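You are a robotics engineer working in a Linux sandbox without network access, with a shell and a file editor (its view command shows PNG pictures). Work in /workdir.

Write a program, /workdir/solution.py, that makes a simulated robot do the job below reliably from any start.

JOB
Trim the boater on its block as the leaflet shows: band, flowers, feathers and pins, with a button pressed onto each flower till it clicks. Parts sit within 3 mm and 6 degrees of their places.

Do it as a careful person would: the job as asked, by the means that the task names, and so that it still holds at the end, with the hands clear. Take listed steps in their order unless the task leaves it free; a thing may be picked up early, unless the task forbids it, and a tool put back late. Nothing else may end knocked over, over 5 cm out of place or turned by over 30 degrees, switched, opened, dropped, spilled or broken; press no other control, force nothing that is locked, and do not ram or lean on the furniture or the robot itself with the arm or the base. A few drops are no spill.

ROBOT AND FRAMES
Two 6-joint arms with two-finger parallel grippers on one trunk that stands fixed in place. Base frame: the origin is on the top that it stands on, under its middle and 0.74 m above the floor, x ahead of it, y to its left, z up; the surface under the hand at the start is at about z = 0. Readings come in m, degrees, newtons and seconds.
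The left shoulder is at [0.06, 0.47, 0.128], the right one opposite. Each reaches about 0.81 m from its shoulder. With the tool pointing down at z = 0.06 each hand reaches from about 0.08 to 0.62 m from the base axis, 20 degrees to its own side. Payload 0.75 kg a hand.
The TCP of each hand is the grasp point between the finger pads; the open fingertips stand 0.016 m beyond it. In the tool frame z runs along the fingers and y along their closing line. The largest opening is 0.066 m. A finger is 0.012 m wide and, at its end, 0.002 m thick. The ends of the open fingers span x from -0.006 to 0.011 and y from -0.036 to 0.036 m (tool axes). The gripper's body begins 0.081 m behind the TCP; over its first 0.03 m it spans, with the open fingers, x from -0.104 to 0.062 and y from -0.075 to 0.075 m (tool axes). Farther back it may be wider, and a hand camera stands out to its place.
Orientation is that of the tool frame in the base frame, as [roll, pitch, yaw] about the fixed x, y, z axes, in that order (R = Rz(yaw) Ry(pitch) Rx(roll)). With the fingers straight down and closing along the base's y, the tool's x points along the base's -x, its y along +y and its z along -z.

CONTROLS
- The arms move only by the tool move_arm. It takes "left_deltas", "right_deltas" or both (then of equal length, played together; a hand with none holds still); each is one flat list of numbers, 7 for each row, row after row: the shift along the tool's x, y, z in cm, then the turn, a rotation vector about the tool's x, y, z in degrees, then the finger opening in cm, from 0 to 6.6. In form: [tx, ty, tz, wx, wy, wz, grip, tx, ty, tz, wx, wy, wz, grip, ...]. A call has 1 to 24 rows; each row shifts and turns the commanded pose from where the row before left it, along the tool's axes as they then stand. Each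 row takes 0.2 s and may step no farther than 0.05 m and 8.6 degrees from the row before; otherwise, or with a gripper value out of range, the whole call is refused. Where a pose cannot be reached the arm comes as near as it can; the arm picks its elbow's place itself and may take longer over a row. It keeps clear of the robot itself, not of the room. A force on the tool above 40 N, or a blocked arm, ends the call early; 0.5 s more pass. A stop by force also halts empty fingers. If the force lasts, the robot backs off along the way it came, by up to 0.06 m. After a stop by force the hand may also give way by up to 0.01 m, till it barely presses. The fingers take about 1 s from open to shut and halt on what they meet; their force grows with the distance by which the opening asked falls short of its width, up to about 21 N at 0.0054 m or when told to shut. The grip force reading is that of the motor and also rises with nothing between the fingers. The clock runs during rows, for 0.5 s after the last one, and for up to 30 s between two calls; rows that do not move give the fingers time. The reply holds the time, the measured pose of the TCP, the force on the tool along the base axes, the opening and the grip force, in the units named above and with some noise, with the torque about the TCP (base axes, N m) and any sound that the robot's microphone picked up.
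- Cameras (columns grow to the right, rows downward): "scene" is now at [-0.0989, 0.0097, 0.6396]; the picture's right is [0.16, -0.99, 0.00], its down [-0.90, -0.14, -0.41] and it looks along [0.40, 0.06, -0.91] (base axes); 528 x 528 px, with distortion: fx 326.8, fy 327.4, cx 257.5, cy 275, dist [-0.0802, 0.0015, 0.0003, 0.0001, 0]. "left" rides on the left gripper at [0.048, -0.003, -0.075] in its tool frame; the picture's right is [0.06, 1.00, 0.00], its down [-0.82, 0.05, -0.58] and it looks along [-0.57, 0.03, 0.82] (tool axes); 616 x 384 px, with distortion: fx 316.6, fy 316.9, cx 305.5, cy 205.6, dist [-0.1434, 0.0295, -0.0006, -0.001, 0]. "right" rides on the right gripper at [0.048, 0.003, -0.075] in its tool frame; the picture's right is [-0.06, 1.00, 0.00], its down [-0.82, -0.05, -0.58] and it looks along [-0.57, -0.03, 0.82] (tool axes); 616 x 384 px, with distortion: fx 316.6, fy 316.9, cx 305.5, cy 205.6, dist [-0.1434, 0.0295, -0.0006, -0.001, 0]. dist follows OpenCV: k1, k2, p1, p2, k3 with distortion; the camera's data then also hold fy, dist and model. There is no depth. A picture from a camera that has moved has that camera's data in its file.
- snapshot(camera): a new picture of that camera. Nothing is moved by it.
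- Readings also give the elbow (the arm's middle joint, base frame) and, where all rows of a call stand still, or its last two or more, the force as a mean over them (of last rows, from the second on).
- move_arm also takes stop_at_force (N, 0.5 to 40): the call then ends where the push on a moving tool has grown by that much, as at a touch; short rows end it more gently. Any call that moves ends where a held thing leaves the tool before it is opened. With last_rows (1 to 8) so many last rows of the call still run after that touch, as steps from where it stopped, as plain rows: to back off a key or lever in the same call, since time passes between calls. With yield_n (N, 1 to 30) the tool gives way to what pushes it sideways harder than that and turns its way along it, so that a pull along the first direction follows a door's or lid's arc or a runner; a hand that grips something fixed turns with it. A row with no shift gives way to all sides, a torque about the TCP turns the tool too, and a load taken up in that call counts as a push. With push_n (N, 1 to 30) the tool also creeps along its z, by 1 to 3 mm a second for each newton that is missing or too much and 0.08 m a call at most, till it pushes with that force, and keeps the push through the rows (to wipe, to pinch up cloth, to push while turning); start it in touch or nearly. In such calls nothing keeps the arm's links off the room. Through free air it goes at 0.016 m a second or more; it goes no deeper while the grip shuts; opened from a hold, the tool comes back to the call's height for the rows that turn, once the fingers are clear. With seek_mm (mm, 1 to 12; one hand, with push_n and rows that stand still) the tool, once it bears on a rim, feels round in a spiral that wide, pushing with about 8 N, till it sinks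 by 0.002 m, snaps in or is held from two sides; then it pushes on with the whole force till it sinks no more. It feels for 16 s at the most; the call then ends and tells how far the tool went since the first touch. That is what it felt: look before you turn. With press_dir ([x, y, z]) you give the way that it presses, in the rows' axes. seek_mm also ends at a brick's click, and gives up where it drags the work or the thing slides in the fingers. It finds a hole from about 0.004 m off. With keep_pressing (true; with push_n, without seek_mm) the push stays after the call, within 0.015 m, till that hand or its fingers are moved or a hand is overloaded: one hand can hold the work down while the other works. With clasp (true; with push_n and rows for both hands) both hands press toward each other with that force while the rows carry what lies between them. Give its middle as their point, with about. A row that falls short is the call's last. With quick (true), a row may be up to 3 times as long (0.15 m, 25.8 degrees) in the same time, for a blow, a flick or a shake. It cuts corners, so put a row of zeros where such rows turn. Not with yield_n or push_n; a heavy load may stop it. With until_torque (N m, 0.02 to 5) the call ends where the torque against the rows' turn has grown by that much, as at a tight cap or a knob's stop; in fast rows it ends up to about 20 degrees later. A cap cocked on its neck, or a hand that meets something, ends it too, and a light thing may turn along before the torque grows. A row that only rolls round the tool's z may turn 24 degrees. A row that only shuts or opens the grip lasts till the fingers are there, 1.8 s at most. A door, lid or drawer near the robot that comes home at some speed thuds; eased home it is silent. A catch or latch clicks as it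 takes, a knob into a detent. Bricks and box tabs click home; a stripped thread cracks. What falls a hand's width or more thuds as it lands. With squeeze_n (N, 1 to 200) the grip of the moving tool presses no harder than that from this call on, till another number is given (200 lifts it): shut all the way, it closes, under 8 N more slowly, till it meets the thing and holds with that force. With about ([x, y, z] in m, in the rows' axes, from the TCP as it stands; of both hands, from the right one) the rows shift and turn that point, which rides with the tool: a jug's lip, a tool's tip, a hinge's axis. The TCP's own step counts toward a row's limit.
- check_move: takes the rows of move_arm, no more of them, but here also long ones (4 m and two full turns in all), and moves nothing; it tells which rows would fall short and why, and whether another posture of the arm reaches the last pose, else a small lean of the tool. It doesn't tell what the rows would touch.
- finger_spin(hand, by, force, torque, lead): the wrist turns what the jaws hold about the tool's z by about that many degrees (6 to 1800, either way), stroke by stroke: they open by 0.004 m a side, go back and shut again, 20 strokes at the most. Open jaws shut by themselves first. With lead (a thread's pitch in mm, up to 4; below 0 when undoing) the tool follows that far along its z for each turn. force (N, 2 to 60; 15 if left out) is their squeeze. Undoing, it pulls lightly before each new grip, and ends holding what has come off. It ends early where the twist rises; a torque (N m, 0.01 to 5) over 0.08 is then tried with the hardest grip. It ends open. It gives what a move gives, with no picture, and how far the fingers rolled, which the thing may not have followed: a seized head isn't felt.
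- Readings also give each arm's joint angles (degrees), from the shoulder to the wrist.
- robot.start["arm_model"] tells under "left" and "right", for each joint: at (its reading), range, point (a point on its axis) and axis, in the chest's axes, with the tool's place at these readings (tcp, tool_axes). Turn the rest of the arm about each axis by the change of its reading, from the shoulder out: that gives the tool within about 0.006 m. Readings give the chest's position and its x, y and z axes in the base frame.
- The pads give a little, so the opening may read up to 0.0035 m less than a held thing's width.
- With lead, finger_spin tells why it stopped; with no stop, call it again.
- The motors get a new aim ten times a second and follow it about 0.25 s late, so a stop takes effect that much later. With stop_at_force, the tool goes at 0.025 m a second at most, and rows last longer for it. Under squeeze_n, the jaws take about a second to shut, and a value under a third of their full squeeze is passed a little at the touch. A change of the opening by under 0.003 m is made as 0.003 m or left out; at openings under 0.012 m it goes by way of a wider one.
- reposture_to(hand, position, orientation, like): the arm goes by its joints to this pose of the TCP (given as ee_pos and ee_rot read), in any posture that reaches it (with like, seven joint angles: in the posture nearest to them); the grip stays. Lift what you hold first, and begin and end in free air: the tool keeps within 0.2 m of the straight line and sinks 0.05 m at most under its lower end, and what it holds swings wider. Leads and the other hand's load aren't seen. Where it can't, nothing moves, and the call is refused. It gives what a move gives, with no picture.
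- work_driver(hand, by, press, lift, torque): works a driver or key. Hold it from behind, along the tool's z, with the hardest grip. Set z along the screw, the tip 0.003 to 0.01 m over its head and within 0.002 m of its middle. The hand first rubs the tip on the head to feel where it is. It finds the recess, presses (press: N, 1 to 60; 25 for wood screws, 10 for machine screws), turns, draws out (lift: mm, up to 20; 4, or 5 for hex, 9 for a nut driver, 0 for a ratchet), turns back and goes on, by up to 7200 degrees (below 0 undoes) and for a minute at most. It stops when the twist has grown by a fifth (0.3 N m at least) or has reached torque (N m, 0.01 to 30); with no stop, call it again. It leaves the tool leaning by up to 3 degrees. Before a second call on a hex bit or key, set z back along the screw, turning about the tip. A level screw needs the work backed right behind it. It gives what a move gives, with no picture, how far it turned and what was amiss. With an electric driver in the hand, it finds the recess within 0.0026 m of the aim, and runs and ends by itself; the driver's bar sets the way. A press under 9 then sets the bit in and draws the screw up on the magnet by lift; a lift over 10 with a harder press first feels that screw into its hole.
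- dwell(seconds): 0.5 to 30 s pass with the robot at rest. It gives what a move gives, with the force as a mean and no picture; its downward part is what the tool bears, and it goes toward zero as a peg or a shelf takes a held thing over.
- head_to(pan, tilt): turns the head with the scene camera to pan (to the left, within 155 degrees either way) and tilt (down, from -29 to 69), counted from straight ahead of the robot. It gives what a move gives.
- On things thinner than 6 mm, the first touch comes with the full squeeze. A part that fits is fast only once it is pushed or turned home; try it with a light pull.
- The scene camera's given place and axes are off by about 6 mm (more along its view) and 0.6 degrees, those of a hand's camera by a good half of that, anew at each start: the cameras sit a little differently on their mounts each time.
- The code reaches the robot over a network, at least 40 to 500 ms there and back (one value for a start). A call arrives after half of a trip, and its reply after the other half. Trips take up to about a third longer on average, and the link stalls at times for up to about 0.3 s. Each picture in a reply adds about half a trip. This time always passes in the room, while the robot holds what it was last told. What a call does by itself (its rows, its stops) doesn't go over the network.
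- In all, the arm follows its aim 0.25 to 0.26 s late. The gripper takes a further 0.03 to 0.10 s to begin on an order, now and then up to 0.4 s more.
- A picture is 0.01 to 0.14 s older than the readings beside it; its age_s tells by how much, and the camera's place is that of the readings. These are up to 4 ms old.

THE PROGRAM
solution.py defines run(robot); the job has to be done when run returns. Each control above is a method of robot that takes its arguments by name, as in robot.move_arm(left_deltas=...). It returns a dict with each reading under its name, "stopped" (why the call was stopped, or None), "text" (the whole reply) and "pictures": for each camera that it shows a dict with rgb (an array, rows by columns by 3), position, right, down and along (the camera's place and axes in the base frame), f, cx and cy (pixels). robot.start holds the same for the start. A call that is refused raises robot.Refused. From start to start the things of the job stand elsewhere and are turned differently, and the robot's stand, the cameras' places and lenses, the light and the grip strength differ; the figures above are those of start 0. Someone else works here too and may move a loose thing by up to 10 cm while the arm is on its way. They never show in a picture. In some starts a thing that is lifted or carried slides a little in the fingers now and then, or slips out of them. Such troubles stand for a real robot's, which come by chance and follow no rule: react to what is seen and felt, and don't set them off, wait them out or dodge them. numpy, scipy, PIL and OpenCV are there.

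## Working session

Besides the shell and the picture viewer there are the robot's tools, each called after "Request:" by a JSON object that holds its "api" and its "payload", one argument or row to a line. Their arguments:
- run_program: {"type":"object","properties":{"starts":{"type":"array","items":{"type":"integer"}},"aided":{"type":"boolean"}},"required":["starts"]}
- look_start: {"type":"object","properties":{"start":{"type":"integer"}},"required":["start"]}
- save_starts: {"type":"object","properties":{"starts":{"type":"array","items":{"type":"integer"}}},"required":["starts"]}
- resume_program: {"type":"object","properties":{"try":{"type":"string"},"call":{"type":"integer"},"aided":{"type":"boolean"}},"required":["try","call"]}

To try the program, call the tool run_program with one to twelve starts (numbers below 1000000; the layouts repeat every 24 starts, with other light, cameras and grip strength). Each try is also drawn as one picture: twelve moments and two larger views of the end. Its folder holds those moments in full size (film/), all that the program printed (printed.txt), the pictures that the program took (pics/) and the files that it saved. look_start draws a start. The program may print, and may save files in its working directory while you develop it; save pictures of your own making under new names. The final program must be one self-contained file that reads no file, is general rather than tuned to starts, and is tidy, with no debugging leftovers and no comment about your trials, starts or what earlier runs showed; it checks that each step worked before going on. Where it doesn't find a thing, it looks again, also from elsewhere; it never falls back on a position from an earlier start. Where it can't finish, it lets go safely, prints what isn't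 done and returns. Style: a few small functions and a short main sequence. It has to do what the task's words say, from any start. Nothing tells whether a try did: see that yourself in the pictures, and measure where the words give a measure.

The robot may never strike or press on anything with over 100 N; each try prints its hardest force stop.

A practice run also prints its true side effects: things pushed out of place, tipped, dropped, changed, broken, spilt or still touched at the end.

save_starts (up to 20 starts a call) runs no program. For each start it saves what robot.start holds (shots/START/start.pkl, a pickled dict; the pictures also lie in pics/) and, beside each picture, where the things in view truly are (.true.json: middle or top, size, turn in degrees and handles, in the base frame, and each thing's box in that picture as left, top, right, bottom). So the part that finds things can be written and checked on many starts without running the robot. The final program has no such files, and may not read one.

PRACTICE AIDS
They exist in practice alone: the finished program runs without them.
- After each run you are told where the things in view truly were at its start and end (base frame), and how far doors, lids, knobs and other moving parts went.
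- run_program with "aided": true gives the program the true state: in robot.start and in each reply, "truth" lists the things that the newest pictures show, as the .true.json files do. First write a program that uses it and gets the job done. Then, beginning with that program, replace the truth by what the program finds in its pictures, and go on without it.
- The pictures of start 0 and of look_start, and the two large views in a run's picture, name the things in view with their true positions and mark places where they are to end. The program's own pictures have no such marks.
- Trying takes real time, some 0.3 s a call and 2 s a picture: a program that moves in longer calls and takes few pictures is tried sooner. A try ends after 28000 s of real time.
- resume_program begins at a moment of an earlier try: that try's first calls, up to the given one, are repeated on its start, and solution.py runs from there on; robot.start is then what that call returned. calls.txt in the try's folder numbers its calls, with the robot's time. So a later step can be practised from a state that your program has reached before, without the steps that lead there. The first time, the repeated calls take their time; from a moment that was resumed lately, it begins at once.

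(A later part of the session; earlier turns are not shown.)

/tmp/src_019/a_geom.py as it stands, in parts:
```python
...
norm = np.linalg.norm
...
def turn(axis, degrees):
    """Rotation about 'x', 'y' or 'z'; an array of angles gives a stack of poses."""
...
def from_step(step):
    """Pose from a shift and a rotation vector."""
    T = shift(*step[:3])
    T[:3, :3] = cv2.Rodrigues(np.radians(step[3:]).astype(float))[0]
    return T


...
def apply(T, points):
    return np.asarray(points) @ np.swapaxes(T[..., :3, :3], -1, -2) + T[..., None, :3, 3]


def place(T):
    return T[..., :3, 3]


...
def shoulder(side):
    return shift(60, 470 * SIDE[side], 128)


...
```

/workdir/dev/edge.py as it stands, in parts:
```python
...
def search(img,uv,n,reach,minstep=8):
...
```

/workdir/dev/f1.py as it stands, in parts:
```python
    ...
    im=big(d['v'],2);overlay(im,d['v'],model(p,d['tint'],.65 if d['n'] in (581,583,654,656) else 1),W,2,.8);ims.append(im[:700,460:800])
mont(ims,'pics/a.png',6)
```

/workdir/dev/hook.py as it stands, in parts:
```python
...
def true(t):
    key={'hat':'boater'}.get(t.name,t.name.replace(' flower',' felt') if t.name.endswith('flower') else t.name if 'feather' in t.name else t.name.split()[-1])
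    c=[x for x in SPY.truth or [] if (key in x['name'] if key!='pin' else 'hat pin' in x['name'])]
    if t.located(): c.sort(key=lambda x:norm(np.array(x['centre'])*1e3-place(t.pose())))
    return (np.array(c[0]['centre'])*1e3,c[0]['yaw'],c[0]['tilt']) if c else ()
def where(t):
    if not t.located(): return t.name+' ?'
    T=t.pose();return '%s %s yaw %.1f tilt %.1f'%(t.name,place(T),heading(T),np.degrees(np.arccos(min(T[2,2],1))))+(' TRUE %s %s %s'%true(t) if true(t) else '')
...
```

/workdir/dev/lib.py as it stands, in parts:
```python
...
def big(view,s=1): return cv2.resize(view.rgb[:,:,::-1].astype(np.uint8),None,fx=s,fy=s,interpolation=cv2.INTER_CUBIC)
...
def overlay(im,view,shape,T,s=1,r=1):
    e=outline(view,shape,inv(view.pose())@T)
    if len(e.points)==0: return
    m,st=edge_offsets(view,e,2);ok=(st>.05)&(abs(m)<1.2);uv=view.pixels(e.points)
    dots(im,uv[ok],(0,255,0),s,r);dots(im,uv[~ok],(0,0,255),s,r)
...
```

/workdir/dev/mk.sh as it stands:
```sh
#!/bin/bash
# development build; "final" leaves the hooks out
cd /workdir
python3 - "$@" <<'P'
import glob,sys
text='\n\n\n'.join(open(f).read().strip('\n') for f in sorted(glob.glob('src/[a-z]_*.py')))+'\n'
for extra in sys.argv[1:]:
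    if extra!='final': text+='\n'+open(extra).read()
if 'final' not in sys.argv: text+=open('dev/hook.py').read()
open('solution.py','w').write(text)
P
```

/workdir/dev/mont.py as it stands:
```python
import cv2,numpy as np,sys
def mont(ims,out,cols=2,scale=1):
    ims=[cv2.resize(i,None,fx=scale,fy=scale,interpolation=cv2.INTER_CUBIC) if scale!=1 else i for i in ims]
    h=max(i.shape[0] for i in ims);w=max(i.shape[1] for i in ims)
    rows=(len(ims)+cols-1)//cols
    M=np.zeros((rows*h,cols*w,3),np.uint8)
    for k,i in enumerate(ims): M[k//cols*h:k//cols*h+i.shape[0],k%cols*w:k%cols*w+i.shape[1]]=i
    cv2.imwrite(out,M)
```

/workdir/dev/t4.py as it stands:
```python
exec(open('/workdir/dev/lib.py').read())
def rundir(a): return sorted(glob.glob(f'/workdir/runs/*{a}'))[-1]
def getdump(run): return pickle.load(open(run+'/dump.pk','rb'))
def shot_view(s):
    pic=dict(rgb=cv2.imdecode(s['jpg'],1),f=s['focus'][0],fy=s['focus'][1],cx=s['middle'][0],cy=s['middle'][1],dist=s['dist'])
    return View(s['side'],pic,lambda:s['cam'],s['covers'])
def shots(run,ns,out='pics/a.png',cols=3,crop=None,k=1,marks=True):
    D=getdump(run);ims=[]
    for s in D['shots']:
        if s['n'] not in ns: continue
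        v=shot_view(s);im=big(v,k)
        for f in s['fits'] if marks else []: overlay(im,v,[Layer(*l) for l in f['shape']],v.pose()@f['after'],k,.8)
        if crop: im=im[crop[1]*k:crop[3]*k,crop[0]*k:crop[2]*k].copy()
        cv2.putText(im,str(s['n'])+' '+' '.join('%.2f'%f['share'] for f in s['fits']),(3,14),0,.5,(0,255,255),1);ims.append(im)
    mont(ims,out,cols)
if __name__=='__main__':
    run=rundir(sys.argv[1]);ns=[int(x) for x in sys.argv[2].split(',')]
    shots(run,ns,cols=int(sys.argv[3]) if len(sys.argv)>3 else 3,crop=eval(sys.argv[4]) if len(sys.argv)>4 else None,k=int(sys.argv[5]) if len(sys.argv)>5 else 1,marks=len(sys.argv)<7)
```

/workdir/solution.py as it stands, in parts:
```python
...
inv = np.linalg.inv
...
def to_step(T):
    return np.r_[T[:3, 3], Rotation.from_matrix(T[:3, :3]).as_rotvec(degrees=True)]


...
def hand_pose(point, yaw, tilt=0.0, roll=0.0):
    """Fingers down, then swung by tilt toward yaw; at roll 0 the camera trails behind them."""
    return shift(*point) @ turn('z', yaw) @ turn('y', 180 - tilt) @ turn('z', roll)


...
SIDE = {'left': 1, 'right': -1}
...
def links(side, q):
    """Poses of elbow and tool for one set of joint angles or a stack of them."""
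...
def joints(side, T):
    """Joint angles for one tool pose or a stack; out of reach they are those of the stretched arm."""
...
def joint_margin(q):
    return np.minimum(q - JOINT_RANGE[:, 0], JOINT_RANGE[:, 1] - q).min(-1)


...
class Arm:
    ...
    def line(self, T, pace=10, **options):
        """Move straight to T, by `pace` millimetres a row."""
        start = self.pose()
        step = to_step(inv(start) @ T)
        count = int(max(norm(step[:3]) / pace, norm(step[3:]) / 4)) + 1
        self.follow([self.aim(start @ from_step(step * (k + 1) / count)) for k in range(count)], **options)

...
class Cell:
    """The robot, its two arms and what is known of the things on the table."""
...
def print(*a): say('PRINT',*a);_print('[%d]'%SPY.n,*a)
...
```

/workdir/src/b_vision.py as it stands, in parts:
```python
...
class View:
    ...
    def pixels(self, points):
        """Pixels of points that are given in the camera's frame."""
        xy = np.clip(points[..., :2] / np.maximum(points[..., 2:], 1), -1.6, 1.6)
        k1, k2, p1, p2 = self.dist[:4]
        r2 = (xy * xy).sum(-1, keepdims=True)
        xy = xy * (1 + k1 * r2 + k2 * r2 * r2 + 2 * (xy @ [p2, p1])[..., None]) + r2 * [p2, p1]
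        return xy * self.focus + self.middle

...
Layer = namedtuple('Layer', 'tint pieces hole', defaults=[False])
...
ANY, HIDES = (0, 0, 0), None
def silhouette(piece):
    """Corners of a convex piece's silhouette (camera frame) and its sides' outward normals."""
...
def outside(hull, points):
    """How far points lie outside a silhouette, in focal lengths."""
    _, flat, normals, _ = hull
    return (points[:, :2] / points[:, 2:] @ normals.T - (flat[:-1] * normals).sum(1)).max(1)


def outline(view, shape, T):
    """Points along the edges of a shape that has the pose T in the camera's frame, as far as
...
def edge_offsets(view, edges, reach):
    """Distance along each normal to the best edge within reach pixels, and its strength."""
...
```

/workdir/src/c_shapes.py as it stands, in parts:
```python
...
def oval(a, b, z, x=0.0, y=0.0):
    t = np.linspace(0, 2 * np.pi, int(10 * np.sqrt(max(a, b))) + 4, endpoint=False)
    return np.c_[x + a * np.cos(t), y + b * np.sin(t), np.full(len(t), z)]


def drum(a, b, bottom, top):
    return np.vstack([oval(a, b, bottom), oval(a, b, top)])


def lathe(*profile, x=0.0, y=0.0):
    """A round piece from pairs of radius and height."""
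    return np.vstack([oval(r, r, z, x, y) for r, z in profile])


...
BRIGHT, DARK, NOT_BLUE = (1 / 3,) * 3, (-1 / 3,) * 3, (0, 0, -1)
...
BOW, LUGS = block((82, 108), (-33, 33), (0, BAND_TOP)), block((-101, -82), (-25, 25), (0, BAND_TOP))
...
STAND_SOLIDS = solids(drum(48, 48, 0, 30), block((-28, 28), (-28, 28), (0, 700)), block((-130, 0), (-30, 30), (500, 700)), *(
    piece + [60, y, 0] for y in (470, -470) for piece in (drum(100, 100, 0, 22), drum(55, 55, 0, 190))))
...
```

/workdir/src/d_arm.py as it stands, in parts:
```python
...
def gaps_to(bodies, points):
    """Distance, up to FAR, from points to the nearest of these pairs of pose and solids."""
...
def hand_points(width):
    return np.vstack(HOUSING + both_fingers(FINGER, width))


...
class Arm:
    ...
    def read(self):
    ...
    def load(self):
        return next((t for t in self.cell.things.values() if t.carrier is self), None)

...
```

```bash
cd /workdir && cat > dev/m2.py <<'E'
# probe the robot's own keep-out zones with check_move
def run(robot):
    import pickle
    cell=Cell(robot);rng=np.random.default_rng(1);out=[]
    for arm in cell.arms: arm.line(hand_pose((260,440*SIDE[arm.side],200),0),40)
    while len(out)<420:
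        arm=cell.arms[rng.random()<0.25];s=SIDE[arm.side]
        mast=rng.random()<0.3
        c=np.array([0,0,0.]) if mast else np.array([60,470*s,0.])
        a=np.radians(rng.uniform(-20,110) if mast else rng.uniform(-120,20))*s;z=rng.choice([8,20,60,120,200],p=[.4,.3,.1,.1,.1])
        yaw=rng.uniform(-180,180);tilt=rng.choice([0,15,30,42,55],p=[.35,.25,.2,.1,.1]);roll=rng.choice([0,180],p=[.75,.25])
        P=np.array([hand_pose(c+[r*np.cos(a),r*np.sin(a),z],yaw,tilt,roll) for r in np.arange(280,49,-12)])
        q=joints(arm.side,P);ok=joint_margin(q)>1
        if ok[:10].sum()<10: continue
        P=P[:np.argmin(np.r_[ok,False])]
        way=[links(arm.side,arm.q+(q[0]-arm.q)*k)[1] for k in (.33,.66)]
        poses=[arm.command,*way,*P];rows=[]
        for A,B in zip(poses,poses[1:]):
            st=to_step(inv(A)@B);rows+=[*st[:3]/10,*st[3:],6.6]
        try: r=robot.check_move(**{arm.side+'_deltas':[float(v) for v in rows]})
        except robot.Refused as e: print(str(e)[:100]);out.append(None);continue
        out.append((arm.side,mast,P,r['text']))
    pickle.dump(out,open('probe.pk','wb'))
    print(out[0][3]);print(out[1][3])
E
dev/mk.sh final dev/m2.py; tail -5 solution.py
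```

```text
        try: r=robot.check_move(**{arm.side+'_deltas':[float(v) for v in rows]})
        except robot.Refused as e: print(str(e)[:100]);out.append(None);continue
        out.append((arm.side,mast,P,r['text']))
    pickle.dump(out,open('probe.pk','wb'))
    print(out[0][3]);print(out[1][3])
```

Request:
{"api": "run_program", "payload": {
  "starts": [0],
  "aided": true
}}

```text
start 0: the program ran to its end; ended at 53 s after 422 calls; force stops 0; side effects: none; picture: runs/021_start0/film.png
truly, at the start (base frame, m): navy hat band middle [0.162, 0.279, 0.013], turned -178.0 degrees; green feather middle [0.352, 0.391, 0.07], turned -83.0 degrees; pearl hat pin middle [0.362, 0.292, 0.038], turned -83.0 degrees; purple feather middle [0.358, 0.341, 0.07], turned -83.0 degrees; pearl hat pin middle [0.368, 0.242, 0.038], turned -83.0 degrees; red felt flower middle [0.157, -0.089, 0.006], turned -156.0 degrees; yellow felt flower middle [0.096, 0.114, 0.006], turned -107.0 degrees; pink felt flower middle [0.046, -0.182, 0.006], turned -106.0 degrees; blue felt flower middle [0.196, -0.249, 0.006], turned 85.0 degrees; gilt press button middle [0.227, -0.194, 0.007], turned 107.0 degrees; gilt press button middle [0.267, -0.234, 0.007], turned -24.0 degrees; gilt press button middle [0.379, -0.23, 0.007], turned 63.0 degrees; gilt press button middle [0.291, -0.19, 0.007], turned 103.0 degrees; plain boater middle [0.292, 0.02, 0.055], turned -90.0 degrees; leaflet middle [0.537, -0.153, 0.133], turned -92.0 degrees; feather holder middle [0.359, 0.316, 0.014], turned -83.0 degrees
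truly, at the end (base frame, m): navy hat band middle [0.162, 0.279, 0.013], turned -178.0 degrees; green feather middle [0.352, 0.391, 0.07], turned -83.0 degrees; pearl hat pin middle [0.362, 0.292, 0.038], turned -83.0 degrees; purple feather middle [0.358, 0.341, 0.07], turned -83.0 degrees; pearl hat pin middle [0.368, 0.242, 0.038], turned -83.0 degrees; red felt flower middle [0.157, -0.089, 0.006], turned -156.0 degrees; yellow felt flower middle [0.096, 0.114, 0.006], turned -107.0 degrees; pink felt flower middle [0.046, -0.182, 0.006], turned -106.0 degrees; blue felt flower middle [0.196, -0.249, 0.006], turned 85.0 degrees; gilt press button middle [0.227, -0.194, 0.007], turned 107.0 degrees; gilt press button middle [0.267, -0.234, 0.007], turned -24.0 degrees; gilt press button middle [0.379, -0.23, 0.007], turned 63.0 degrees; gilt press button middle [0.291, -0.19, 0.007], turned 103.0 degrees; long brim piece middle [0.29, -0.47, 0.012], turned 0.0 degrees; short brim piece middle [0.29, -0.39, 0.012], turned 90.0 degrees; short brim piece middle [0.29, -0.55, 0.012], turned 90.0 degrees
every row is in reach
left hand would fall short: row 14, 15, 16, 17, 18, 19, 20, 21, 22 (row 14: the arm would meet the robot's body; short by 0.015 m and 0.0 degrees; no clear posture reaches the last pose from here)
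```

```bash
cd /workdir && cat > dev/k1.py <<'E'
exec(open('/workdir/dev/lib.py').read())
import re
D=[d for d in pickle.load(open('runs/021_start0/probe.pk','rb')) if d]
from collections import Counter
print(Counter(re.sub(r'[\d.]+(, \d+)*','#',d[3]) for d in D).most_common(12))
S=[]
for side,mast,P,text in D:
    m=re.search(r'row ([\d, ]+) \(row (\d+): ([^;]*)',text)
    rows=[int(x) for x in m.group(1).split(',')] if m else []
    if m and 'body' not in m.group(3): continue
    if rows and rows[0]<=3: continue
    k=rows[0]-3 if rows else None
    S.append((side,mast,P,k))
print(len(S),sum(s[3] is not None for s in S))
pickle.dump(S,open('dev/probe.pk','wb'))
hp=hand_points(66)
for mast in (0,1):
    L=[]
    for side,m,P,k in S:
        if m!=mast: continue
        g=gaps_to([(np.eye(4),STAND_SOLIDS)],apply(P,hp))
        if k is None: L.append((0,g.min(),0,0));continue
        L.append((1,g[k-1].min(),g[k].min(),hp[g[k].argmin()]))
    print('free: least gaps',np.sort([l[1] for l in L if not l[0]])[:12])
    print('hit: gap at first short',np.sort([l[2] for l in L if l[0]]))
E
python3 dev/k1.py
```

```text
[("left hand would fall short: row # (row #: the arm would meet the robot's body; short by # m and # degrees; no clear posture reaches the last pose from here)", 255), ("right hand would fall short: row # (row #: the arm would meet the robot's body; short by # m and # degrees; no clear posture reaches the last pose from here)", 76), ('every row is in reach', 44), ("left hand would fall short: row # (row #: the arm would meet the robot's body; short by # m and # degrees; no clear posture reaches the last pose from here; it does with the tool turned by [-###] degrees about the base axes)", 9), ("left hand would fall short: row # (row #: the arm would meet the robot's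 body; short by # m and # degrees; no clear posture reaches the last pose from here; it does with the tool turned by [###] degrees about the base axes)", 7), ("left hand would fall short: row # (row #: the arm would meet the robot's body; short by # m and # degrees; no clear posture reaches the last pose from here; it does with the tool turned by [-#, -##] degrees about the base axes)", 6), ("left hand would fall short: row # (row #: the arm would meet the robot's body; short by # m and # degrees; no clear posture reaches the last pose from here; it does with the tool turned by [-##, -#] degrees about the base axes)", 6), ("left hand would fall short: row # (row #: the arm would meet the robot's body; short by # m and # degrees; no clear posture reaches the last pose from here; it does with the tool turned by [##, -#] degrees about the base axes)", 3), ("right hand would fall short: row # (row #: the arm would meet the robot's body; short by # m and # degrees; no clear posture reaches the last pose from here; it does with the tool turned by [###] degrees about the base axes)", 3), ("right hand would fall short: row # (row #: the arm would meet the robot's body; short by # m and # degrees; no clear posture reaches the last pose from here; it does with the tool turned by [-#, -#, -#] degrees about the base axes)", 2), ("right hand would fall short: row # (row #: the arm would meet the robot's body; short by # m and # degrees; no clear posture reaches the last pose from here; it does with the tool turned by [-###] degrees about the base axes)", 2), ("right hand would fall short: row # (row #: the arm would meet the robot's body; short by # m and # degrees; no clear posture reaches the last pose from here; it does with the tool turned by [-##, -#] degrees about the base axes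)", 1)]
410 366
free: least gaps [-7.7 -7.7 -7.7 -7.7 -7.7 -7.7 -7.7 -7.7 -6.1 -6.1 -6.1 -6. ]
hit: gap at first short [-34.  -27.2 -27.1 -27.1 -26.7 -26.6 -24.3 -23.8 -23.1 -22.8 -22.8 -22.8 -22.8 -22.5 -21.7 -19.4 -18.7 -18.4 -18.1 -18.  -17.9 -17.9 -17.5 -17.2 -16.8 -16.7 -16.6 -14.7 -14.5 -13.3 -13.2 -13.1 -12.2
 -12.  -12.   -9.2  -9.1  -8.8  -8.6  -8.6  -8.2  -8.1  -7.7  -7.7  -7.1  -6.5  -6.5  -5.3  -5.3  -5.1  -4.8  -4.2  -4.   -3.9  -3.5  -3.4  -3.4  -3.3  -3.3  -2.5  -2.3  -1.7  -1.5  -1.2  -0.7  -0.6
  -0.5   0.9   1.4   1.8   2.    2.5   2.8   3.    3.3   3.3   3.4   3.5   3.7   4.1   4.3   4.5   5.6   6.2   6.2   6.7   7.2   8.    8.4   8.5   9.2   9.3   9.7   9.9  10.   10.2  10.6  10.8  11.5
  11.5  11.7  11.8  11.8  12.   12.1  12.3  12.6  12.9  12.9  13.   13.4  13.5  13.5  13.7  13.8  14.   14.   14.3  14.3  14.8  14.9  15.   15.   15.2  15.2  15.3  15.3  15.4  15.4  15.5  15.6  15.8
  16.2  16.2  16.3  16.4  16.5  16.5  16.8  17.1  17.2  17.5  17.5  17.6  17.8  18.   18.   18.1  18.2  18.2  18.3  18.3  18.4  18.8  18.9  19.   19.1  19.1  19.2  19.2  19.3  19.3  19.4  19.4  19.7
  19.9  19.9  19.9  20.   20.2  20.2  20.3  20.4  20.4  20.4  20.4  20.4  20.4  20.7  20.9  21.   21.4  21.5  21.9  21.9  22.   22.   22.2  22.3  22.3  22.3  22.5  22.9  23.1  23.2  23.4  23.5  23.6
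  23.6  23.7  23.8  24.1  24.1  24.2  24.2  24.2  24.3  24.3  24.5  24.5  24.6  25.1  25.1  25.1  25.3  25.5  25.5  25.7  25.8  25.8  25.9  25.9  26.   26.2  26.4  26.5  26.5  26.8  26.8  26.8  26.9
  27.   27.1  27.1  27.3  27.4  27.6  27.7  28.2  28.3  28.9  29.1  29.1  29.1  29.4  30.   30.1  30.3  30.5  33.1  33.2  33.2  33.2  33.2  33.2  33.6  33.7  34.5  34.8  35.   35.1  35.4  36.7  36.8
  38.5  40.8  41.1  41.2]
free: least gaps [-27.5 -26.  -25.9 -24.5 -23.8 -22.4 -20.9 -20.9 -19.6 -13.5  -9.1  -5.8]
hit: gap at first short [-27.3 -27.  -26.7 -26.2 -26.2 -25.8 -25.5 -25.3 -25.3 -25.1 -24.6 -24.5 -24.5 -24.2 -23.8 -23.5 -23.4 -23.3 -23.2 -23.  -22.9 -22.7 -22.2 -21.8 -21.7 -21.3 -20.4 -20.3 -19.7 -19.6 -19.4 -19.  -19.
 -18.9 -18.8 -18.5 -18.4 -18.2 -18.1 -18.  -17.8 -17.8 -17.7 -17.6 -17.2 -17.2 -16.9 -16.5 -16.4 -15.8 -15.6 -15.4 -13.2 -12.9 -12.8 -11.7 -11.4 -10.9 -10.8 -10.5  -9.9  -9.9  -9.3  -8.9  -8.9  -8.9
  -8.9  -8.7  -8.3  -8.1  -8.1  -7.8  -7.6  -7.   -7.   -6.8  -5.9  -5.9  -5.7  -5.7  -5.   -4.9  -4.7  -4.1  -3.7  -3.5  -3.5  -3.5  -3.1  -2.8  -2.4  -1.4  -1.4  -1.3  -1.1   0.3   1.4   2.8]
```

```bash
cd /workdir && cat > dev/k2.py <<'E'
exec(open('/workdir/dev/lib.py').read())
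from scipy.optimize import minimize, differential_evolution
S=[s for s in pickle.load(open('dev/probe.pk','rb')) if not s[1]]
# samples: last free and first hit
X=[];Y=[]
for side,m,P,k in S:
    idx=[(len(P)-1,0)] if k is None else [(k-1,0),(k,1)]
    for i,y in idx:
        q=joints(side,P[i]);X.append((inv(shoulder(side))@P[i],q));Y.append(y)
Y=np.array(Y);T=np.array([x[0] for x in X]);Q=np.array([x[1] for x in X])
def seg(A,B,C,D):
    t=np.linspace(0,1,9)[None,:,None];p=A[:,None]+(B-A)[:,None]*t
    d=(D-C)[:,None];s=np.clip(((p-C[:,None])*d).sum(-1)/(d*d).sum(-1),0,1)
    return norm(p-C[:,None]-s[...,None]*d,axis=-1).min(1)
UP=turn('z',Q[:,0])@turn('y',Q[:,1])
def gap(p):
    zt,rb,ru,a,b,y,zz,rr,xm,zm,rm,zc,xc,rc=p
    hand=[((0,0,a),(0,0,-200),b),((0,y,zz),(0,-y,zz),rr),((0,0,zm),(xm,0,zm),rm),((xc,0,zc),(xc,0,zc-30),rc)]
    body=[(np.tile([0,0,-128.],(len(T),1)),np.tile([0,0,zt],(len(T),1)),rb),(place(UP),apply(UP,[(0,0,300)])[:,0],ru)]
    return np.array([[seg(apply(T,[A])[:,0],apply(T,[B])[:,0],C,D)-r-R for C,D,R in body] for A,B,r in hand])
def loss(p):
    g=gap(p).min((0,1));return np.log1p(np.maximum(np.where(Y,g,-g),0)/2).sum()
r=differential_evolution(loss,[(-60,80),(40,130),(10,90),(-60,16),(0,50),(20,80),(-130,-70),(0,50),(-110,-30),(-150,-80),(0,50),(-110,-50),(20,90),(0,40)],maxiter=120,popsize=8,seed=0,tol=1e-3)
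print(r.x,r.fun);G=gap(r.x);g=G.min((0,1));print(np.sort(g[Y==1])[-20:],np.sort(g[Y==0])[:20]);print(np.bincount(G.reshape(8,-1).argmin(0)[Y==1]))
E
time python3 dev/k2.py
```

```text
[ -60.    95.    39.5   10.9    2.1   43.6  -77.9   46.9  -92.7 -150.    30.3  -88.    49.2   22.4] 137.82761650747503
[ 7.7  7.8  7.9  8.   8.3  8.3 10.5 10.7 11.  12.7 13.  13.8 15.3 16.5 19.3 27.1 27.2 36.  36.1 36.3] [-29.5 -24.6 -20.8 -20.8 -20.8 -18.5 -18.5 -11.3 -10.7 -10.7 -10.7 -10.1  -9.9  -9.7  -9.6  -9.3  -9.1  -8.3  -6.8  -6.5]
[ 20   0 208   2  11   0  27]
real	0m55.451s
user	0m59.998s
sys	0m0.068s
```

```bash
cd /workdir && cat > dev/k3.py <<'E'
exec(open('/workdir/dev/k2.py').read().split('def seg')[0])
hp=hand_points(66);W=apply(T,hp)+[0,0,128];r=norm(W[...,:2],axis=-1);z=W[...,2]
for H in (100,130,150,170,190,220,260):
  for cap in (0,1):
    d=(np.hypot(r,np.maximum(z-(H-60),0)) if cap else np.where(z<H,r,300)).min(1)
    print(H,cap,'hit',np.percentile(d[Y==1],(50,75,90,97,100)),'free',np.percentile(d[Y==0],(0,10,25,50)))
im=np.full((800,700,3),255,np.uint8)
for i in np.flatnonzero(Y==0):
    for a,b in zip(r[i],z[i]): cv2.circle(im,(int(a*3),int(790-b*2.5)),1,(0,0,0),-1)
for g in range(0,240,20): cv2.line(im,(g*3,0),(g*3,800),(200,200,255));cv2.putText(im,str(g),(g*3,12),0,.4,(0,0,255))
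for g in range(0,320,20): cv2.line(im,(0,int(790-g*2.5)),(700,int(790-g*2.5)),(200,200,255));cv2.putText(im,str(g),(0,int(790-g*2.5)),0,.4,(0,0,255))
cv2.imwrite('pics/a.png',im)
d=np.where(z<190,r,300);k=d.argmin(1)
for i in np.flatnonzero(Y==1)[np.argsort(-d.min(1)[Y==1])[:25]]: print('%.0f z%.0f'%(d[i].min(),z[i,k[i]]),hp[k[i]],Q[i],place(T[i])+[0,0,128])
E
python3 dev/k3.py
```

```text
100 0 hit [ 98.6 106.7 300.  300.  300. ] free [ 69.4  96.8 104.3 111.2]
100 1 hit [102.7 109.3 113.9 117.9 157.1] free [ 81.3  94.5 106.4 114. ]
130 0 hit [ 91.   96.7 102.4 108.5 300. ] free [ 39.2  61.1  91.7 104. ]
130 1 hit [ 93.5  99.6 106.  110.2 130.5] free [ 60.4  75.9  96.1 106.3]
150 0 hit [ 88.2  95.3 101.1 108.2 300. ] free [ 39.2  57.   86.6 102.3]
150 1 hit [ 91.   96.8 101.9 107.6 113.7] free [ 47.   68.   92.4 102.3]
170 0 hit [ 87.7  95.  100.9 108.2 300. ] free [  8.7  52.8  83.5 102.1]
170 1 hit [ 88.5  95.2 100.2 107.3 109.1] free [39.6 60.2 83.  97.9]
190 0 hit [ 86.2  94.6  99.9 107.3 109.1] free [ 1.3 38.  63.2 95. ]
190 1 hit [ 86.5  94.7  99.9 107.3 109.1] free [36.8 54.7 70.2 95.5]
220 0 hit [ 86.   94.6  99.9 107.3 109.1] free [ 0.6 28.4 61.  95. ]
220 1 hit [ 86.2  94.6  99.9 107.3 109.1] free [11.  43.7 62.6 95. ]
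260 0 hit [ 85.2  94.5  99.9 107.3 109.1] free [ 0.6 20.4 60.8 94.6]
260 1 hit [ 85.8  94.5  99.9 107.3 109.1] free [ 1.3 27.6 61.  94.6]
109 z89 [-10.7 -75.  -81. ] [ 49.5 -11.1 152.  -20.8  44.9 119.9] [153.1 102.    8. ]
109 z62 [ 32.  75. -81.] [-132.9   -6.8  153.9   42.2   47.2 -133.1] [ -43.2 -191.2    8. ]
109 z103 [-10.7  75.  -96. ] [-123.2  -11.6  152.4   21.3   44.3 -117.8] [ -54.6 -175.7    8. ]
108 z107 [ 32. -75. -96.] [-43.5  -4.5 151.1  35.2  52.4  39.3] [178.7 -43.8   8. ]
108 z33 [-10.8  46.2  -8. ] [ -39.1   14.2  139.7   25.2   78.2 -166.8] [147.5 -12.4  20. ]
108 z119 [-32. -75. -96.] [ 43.4  -7.6 150.7 -34.   55.  137.8] [178.9  43.   20. ]
108 z118 [ -10.7   75.  -111. ] [  87.4  -12.1  153.    21.8   43.6 -115.1] [-43.2 178.9   8. ]
108 z94 [-32. -75. -81.] [ 27.   -1.5 147.4 -26.5  57.8 149.9] [172.    2.7   8. ]
107 z89 [ 32.  75. -81.] [-13.2 -13.8 152.6   0.   41.3 -81.8] [179.1 -42.    8. ]
106 z81 [-32. -75. -81.] [-30.6  14.2 145.7 -39.8  69.7 164.4] [  45. -166.    8.]
106 z102 [-32. -75. -81.] [  6.5  -0.4 150.3 -41.7  61.4 150.2] [154.5 -99.9  20. ]
106 z87 [ 32. -75. -96.] [ 69.  -10.5 153.9 -40.9  49.2 128.6] [153.1 122.4  20. ]
106 z81 [ -32.  -75. -111.] [-135.7   -4.   155.1   55.2   53.4   36.3] [ -22.8 -206.7   20. ]
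105 z119 [ -32.  -75. -111.] [ -8.8 -13.8 152.6  -0.   41.3 102.3] [181.8 -28.2   8. ]
104 z94 [-32. -75. -81.] [-38.2  -1.6 147.5 -22.9  59.4 154.1] [  72.6 -142.6    8. ]
104 z119 [  32.   75. -111.] [-117.2  -13.8  152.6    0.    41.3  -75.2] [ -84.2 -163.6    8. ]
103 z121 [ -10.7   75.  -111. ] [-128.8   -9.9  153.2   37.    52.6 -134. ] [ -24.1 -182.4   20. ]
103 z119 [  32.   75. -111.] [ 99.  -13.8 152.6  -0.   41.3 -72.5] [-28.8 181.7   8. ]
103 z119 [  32.  -75. -111.] [-31.  -13.8 152.6  -0.   41.3  71.9] [157.7 -94.8   8. ]
102 z83 [  10.7  -75.  -111. ] [ 55.8  -0.4 155.4 -53.3  53.4 149.5] [189.6  49.8   8. ]
102 z40 [ 16.1  56.  -28. ] [-36.2   5.9 145.7 -25.6  66.7 -17.9] [  54.2 -137.7    8. ]
102 z95 [  10.7   75.  -111. ] [ -45.4   -4.   155.2   51.4   55.6 -145.7] [195.5 -14.4  20. ]
101 z45 [  32.   75. -111.] [ -60.9    9.8  155.9   64.8   60.1 -164.2] [203.5 -43.    8. ]
101 z102 [-32.  75. -81.] [-113.4    0.8  148.6   36.2   64.3 -153.4] [  44.  -166.3   20. ]
101 z106 [-32. -75. -81.] [ 32.7  -6.2 149.2 -29.   58.6 144.3] [171.6  11.9  20. ]
```

View /workdir/pics/a.png

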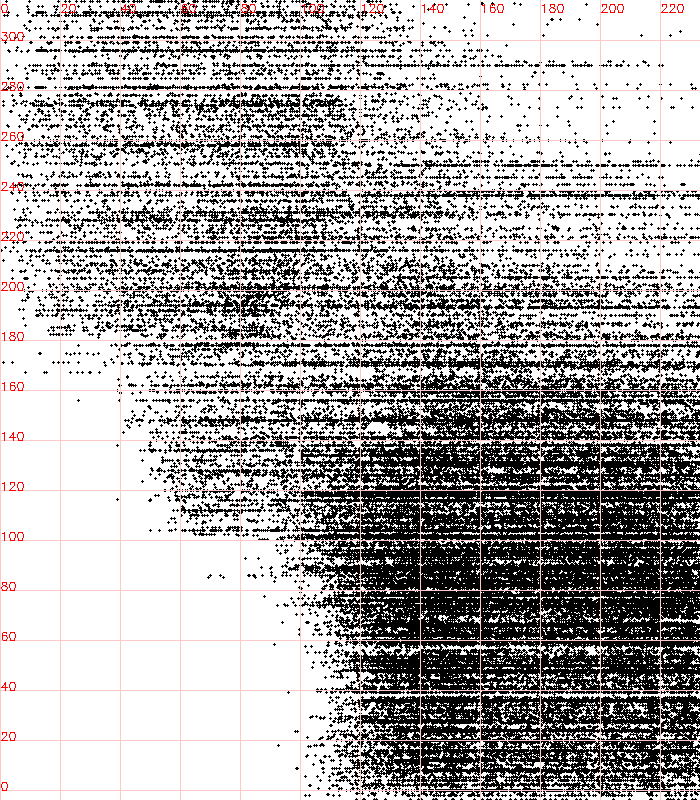

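```bash
cd /workdir && python3 dev/t4.py 020_start57 71,84,91,98 2
```

```text
(no output)
```

View /workdir/pics/a.png

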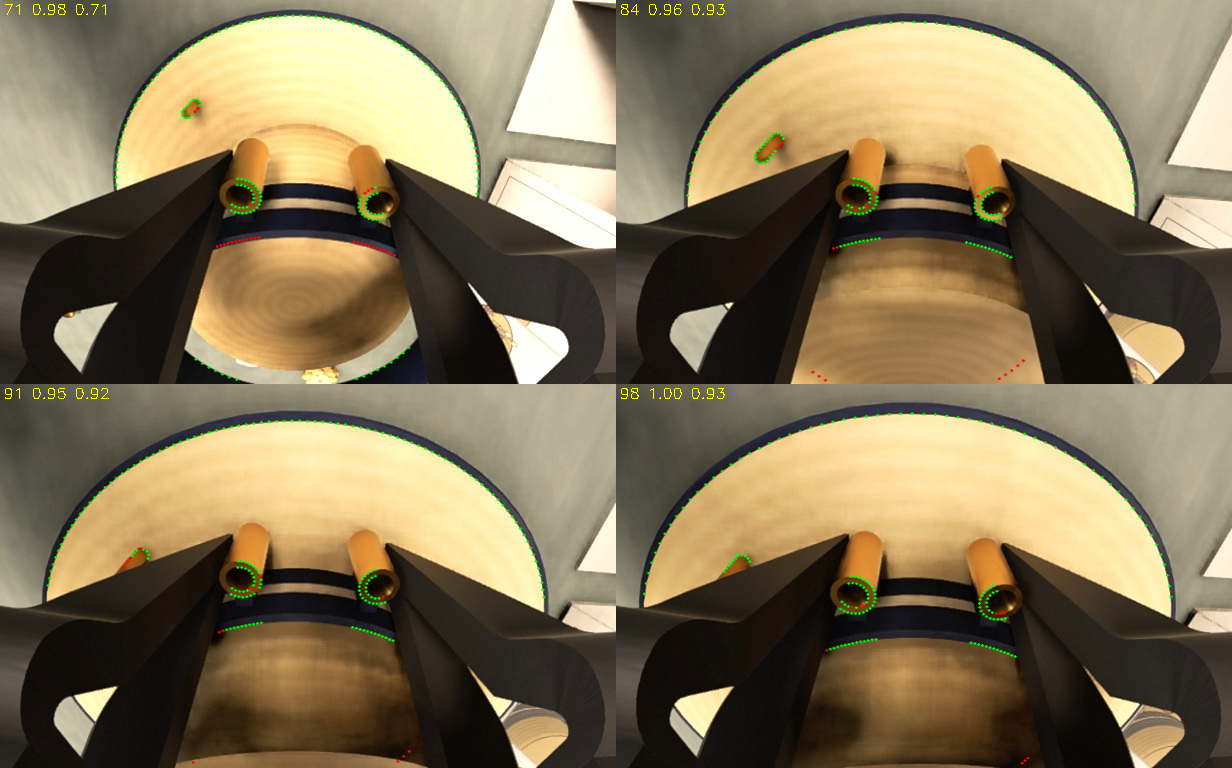

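```bash
cd /workdir && python3 dev/t4.py 020_start57 71,62,52,84 2 "(200,130,420,290)" 4
```

```text
(no output)
```

View /workdir/pics/a.png

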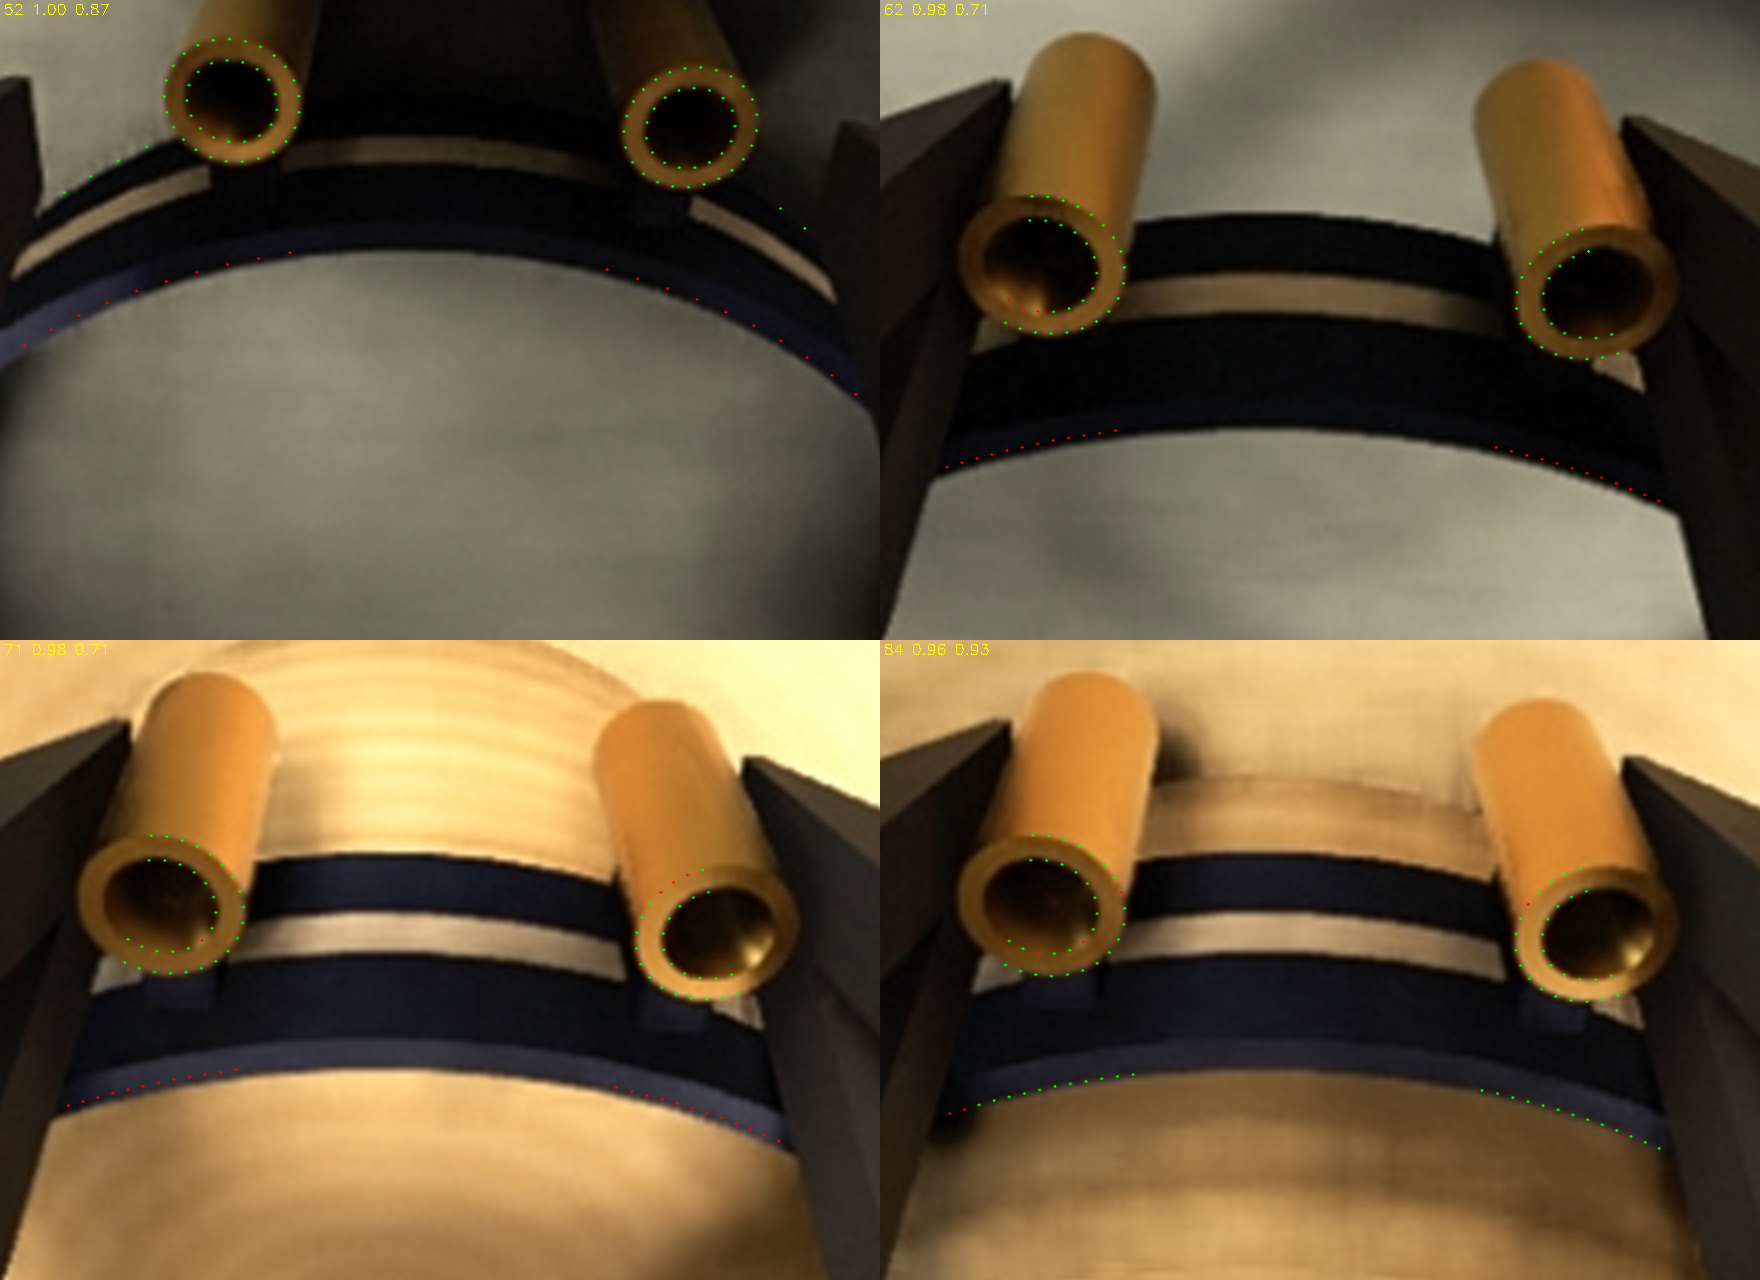

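```bash
cd /workdir && cat dev/f1.py; python3 - <<'E'
import json,glob
for f in sorted(glob.glob('/workdir/shots/0/pics/*.true.json'))[:3]:
    for t in json.load(open(f))['things']:
        if 'band' in t['name'] or 'boater' in t['name']: print(t)
E
```

```text
exec(open('/workdir/dev/t4.py').read().split("if __name__")[0])
from scipy.optimize import least_squares
run=rundir('019_start0');D=getdump(run);log={n:r for n,_,_,r in D['log']}
ZS=np.array([25,31,37,49,62,78,93,99,103.5])
def model(p,tint,sq=1):
    u=(ZS-25)/80;y=p[0]+p[1]*u+p[2]*u*u;t=p[3];w=p[4:13];z=ZS.copy();z[-1]=p[13]
    P=np.array([[(sx*w[k],y[k]+sy*t,z[k]) for sx in(1,-1) for sy in(1,-1)] for k in range(len(z))])
    return squashed([Layer(DARK,[FERRULE]),Layer(tint,[P[:5].reshape(-1,3),P[4:].reshape(-1,3)])],np.array([0,1,0]),sq)
p=np.array([0,4,2.5,1.1,1,5.5,9,12.3,13.1,11.1,6.7,4,1.4,103.5])
V=[]
for s in D['shots']:
    if s['n'] in (581,583,630,634,636,654,656,690):
        v=shot_view(s);g=s['n']<=630;tr=[t for t in log[s['n']]['truth'] if ('green f' if g else 'purple f') in t['name']][0]
        W=s['cam']@s['fits'][-1]['after'];yaw=tr['yaw']-.6
        W=W@turn('z',wrap(yaw-heading(W)))
        if s['n']==630: W=W@turn('x',-2.5)
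        V.append(dict(n=s['n'],v=v,T=inv(s['cam'])@W,cam=s['cam'],yaw=yaw,tint=np.array([-.5,1,-.5])*(1 if g else -1),tr=tr))
for it,reach in enumerate((6,4,3,2,2,2)):
    for d in V:
        e=outline(d['v'],model(p,d['tint'],.65 if d['n'] in (581,583,654,656) else 1),d['T']);m,st=edge_offsets(d['v'],e,reach);ok=st>.07
        uv=(d['v'].pixels(e.points)+m[:,None]*e.normals)[ok]
        xy=cv2.undistortPoints(((uv-d['v'].middle)/d['v'].focus)[:,None],np.eye(3),d['v'].dist)[:,0]
        d['P'],d['L'],d['ok']=np.c_[xy,np.ones(len(xy))],e.layers[ok],ok.mean()
    def res(x):
        out=[(x[:14]-p0)/np.r_[3,5,5,1,[2]*9,2]]
        for k,d in enumerate(V):
            T=d['T']@from_step(x[14+6*k:20+6*k])
            for l,layer in enumerate(model(x[:14],d['tint'],.65 if d['n'] in (581,583,654,656) else 1)):
                P=d['P'][d['L']==l]
                if len(P): out.append(np.min([outside(silhouette(apply(T,q)),P) for q in layer.pieces],0)*317/.5)
            out.append([wrap(heading(d['cam']@T)-d['yaw'])/.7]);out.append(x[14+6*k:20+6*k]/np.array([2,2,2,.5,.5,2]))
        return np.concatenate(out)
    if it==0: p0=p.copy()
    r=least_squares(res,np.r_[p,np.zeros(6*len(V))],loss='soft_l1',max_nfev=8,diff_step=None)
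    p=r.x[:14]
    for k,d in enumerate(V): d['T']=d['T']@from_step(r.x[14+6*k:20+6*k])
    print(np.round(p,2).tolist(),r.cost,len(r.fun))
ims=[]
for d in V:
    W=d['cam']@d['T'];print(d['n'],'%.2f'%d['ok'],'yaw %.1f'%heading(W),d['yaw'],'tilt %.1f'%np.degrees(np.arccos(W[2,2])),d['tr']['tilt'],np.array(d['tr']['centre'])*1e3-apply(W,[(0,0,41.5)])[0])
    im=big(d['v'],2);overlay(im,d['v'],model(p,d['tint'],.65 if d['n'] in (581,583,654,656) else 1),W,2,.8);ims.append(im[:700,460:800])
mont(ims,'pics/a.png',6)
{'name': 'navy hat band', 'centre': [0.162, 0.279, 0.013], 'size': [0.209, 0.148, 0.026], 'yaw': -178.0, 'tilt': 0, 'foot_top_z': [0.0, 0.026], 'box': [323, -23, 461, 44]}
{'name': 'plain boater', 'centre': [0.292, 0.02, 0.055], 'size': [0.274, 0.254, 0.066], 'yaw': -90.0, 'tilt': 0, 'foot_top_z': [0.022, 0.088], 'box': [1, -23, 263, 161]}
{'name': 'navy hat band', 'centre': [0.162, 0.279, 0.013], 'size': [0.209, 0.148, 0.026], 'yaw': -178.0, 'tilt': 0, 'foot_top_z': [0.0, 0.026]}
{'name': 'plain boater', 'centre': [0.292, 0.02, 0.055], 'size': [0.274, 0.254, 0.066], 'yaw': -90.0, 'tilt': 0, 'foot_top_z': [0.022, 0.088], 'box': [257, -23, 588, 137]}
{'name': 'navy hat band', 'centre': [0.162, 0.279, 0.013], 'size': [0.209, 0.148, 0.026], 'yaw': -178.0, 'tilt': 0, 'foot_top_z': [0.0, 0.026], 'box': [116, 218, 189, 313]}
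{'name': 'plain boater', 'centre': [0.292, 0.02, 0.055], 'size': [0.274, 0.254, 0.066], 'yaw': -90.0, 'tilt': 0, 'foot_top_z': [0.022, 0.088], 'box': [218, 181, 343, 280]}
```

```bash
cd /workdir && cat > dev/f2.py <<'E'
exec(open('/workdir/dev/t4.py').read().split("if __name__")[0])
from scipy.optimize import least_squares
from scipy.sparse import lil_matrix
def model(p):
    ai,bi,ao,bo,top,tx,ty,ri,ro,bot,bx,z0=p
    tubes=[(x,y) for x in (bx,-tx) for y in (ty,-ty)]
    return [Layer(DARK,[oval(ri,ri,26,x,y) for x,y in tubes]),Layer(ANY,[oval(ro,ro,26,x,y) for x,y in tubes]),
        Layer(ANY,[lathe((ro,bot),(ro,25),x=x,y=y) for x,y in tubes[2:]]),
        Layer(HIDES,[BOW]),Layer(BRIGHT,[oval(ai,bi,top),oval(ai,bi,z0)],hole=True),Layer(DARK,[drum(ao,bo,z0,top)])]
p=np.array([81.6,71.6,84.2,74.2,26,95.1,19,3.75,5.6,0,95.1,0])
V=[]
for run in ('020_start57','020_start52','020_start62','019_start0'):
    D=getdump(rundir(run))
    for s in D['shots']:
        for f in s['fits']:
            if len(f['shape'])==5 and f['share']>.7 and s['side']!='scene' and s['n']<(72 if '57' in run else 44) and not('62' in run and s['n']>35):
                V.append(dict(n=s['n'],run=run,v=shot_view(s),T=f['after'],cam=s['cam']))
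print(len(V));N=len(p)
for it,reach in enumerate((5,3,2,2,2)):
    for d in V:
        e=outline(d['v'],model(p),d['T']);m,st=edge_offsets(d['v'],e,reach);ok=st>.12
        uv=(d['v'].pixels(e.points)+m[:,None]*e.normals)[ok]
        xy=cv2.undistortPoints(((uv-d['v'].middle)/d['v'].focus)[:,None],np.eye(3),d['v'].dist)[:,0]
        d['P'],d['L'],d['ok']=np.c_[xy,np.ones(len(xy))],e.layers[ok],ok.mean()
    def one(d,x,s):
        T=d['T']@from_step(s[:6]);out=[]
        for l,layer in enumerate(model(x)):
            P=d['P'][d['L']==l]
            if len(P): out.append(((np.max if layer.hole else np.min)([outside(silhouette(apply(T,q)),P) for q in layer.pieces],0)*317-s[6]*{0:1,4:-1,5:1}.get(l,0))/.5)
        return np.concatenate(out+[s/np.array([3,3,1.5,.5,.5,2,.4])])
    def res(x): return np.concatenate([(x[:N]-p0)/2]+[one(d,x[:N],x[N+7*k:N+7+7*k]) for k,d in enumerate(V)])
    if it==0: p0=p.copy()
    x0=np.r_[p,np.zeros(7*len(V))];L=[len(one(d,p,np.zeros(7))) for d in V];sp=lil_matrix((N+sum(L),len(x0)));sp[:,:N]=1;o=N
    for k,l in enumerate(L): sp[o:o+l,N+7*k:N+7+7*k]=1;o+=l
    r=least_squares(res,x0,loss='soft_l1',max_nfev=8,jac_sparsity=sp,x_scale='jac')
    p=r.x[:N]
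    for k,d in enumerate(V): d['T']=d['T']@from_step(r.x[N+7*k:N+6+7*k])
    print(np.round(p,2).tolist(),r.cost,len(r.fun),r.x[N+6::7].mean())
ims=[]
for d in V[::3]:
    W=d['cam']@d['T']
    im=big(d['v'],1);overlay(im,d['v'],model(p),W,1,.8);ims.append(im)
mont(ims,'pics/a.png',3)
E
time python3 dev/f2.py
```

```text
23Traceback (most recent call last):
  File "/workdir/dev/f2.py", line 33, in <module>
    x0=np.r_[p,np.zeros(7*len(V))];L=[len(one(d,p,np.zeros(7))) for d in V];sp=lil_matrix((N+sum(L),len(x0)));sp[:,:N]=1;o=N
                                          ~~~^^^^^^^^^^^^^^^^^
  File "/workdir/dev/f2.py", line 29, in one
    if len(P): out.append(((np.max if layer.hole else np.min)([outside(silhouette(apply(T,q)),P) for q in layer.pieces],0)*317-s[6]*{0:1,4:-1,5:1}.get(l,0))/.5)
                                                               ~~~~~~~^^^^^^^^^^^^^^^^^^^^^^^^^^
  File "/workdir/src/b_vision.py", line 98, in outside
    _, flat, normals, _ = hull
    ^^^^^^^^^^^^^^^^^^^
TypeError: cannot unpack non-iterable NoneType object

real	0m0.679s
user	0m0.807s
sys	0m0.060s
```

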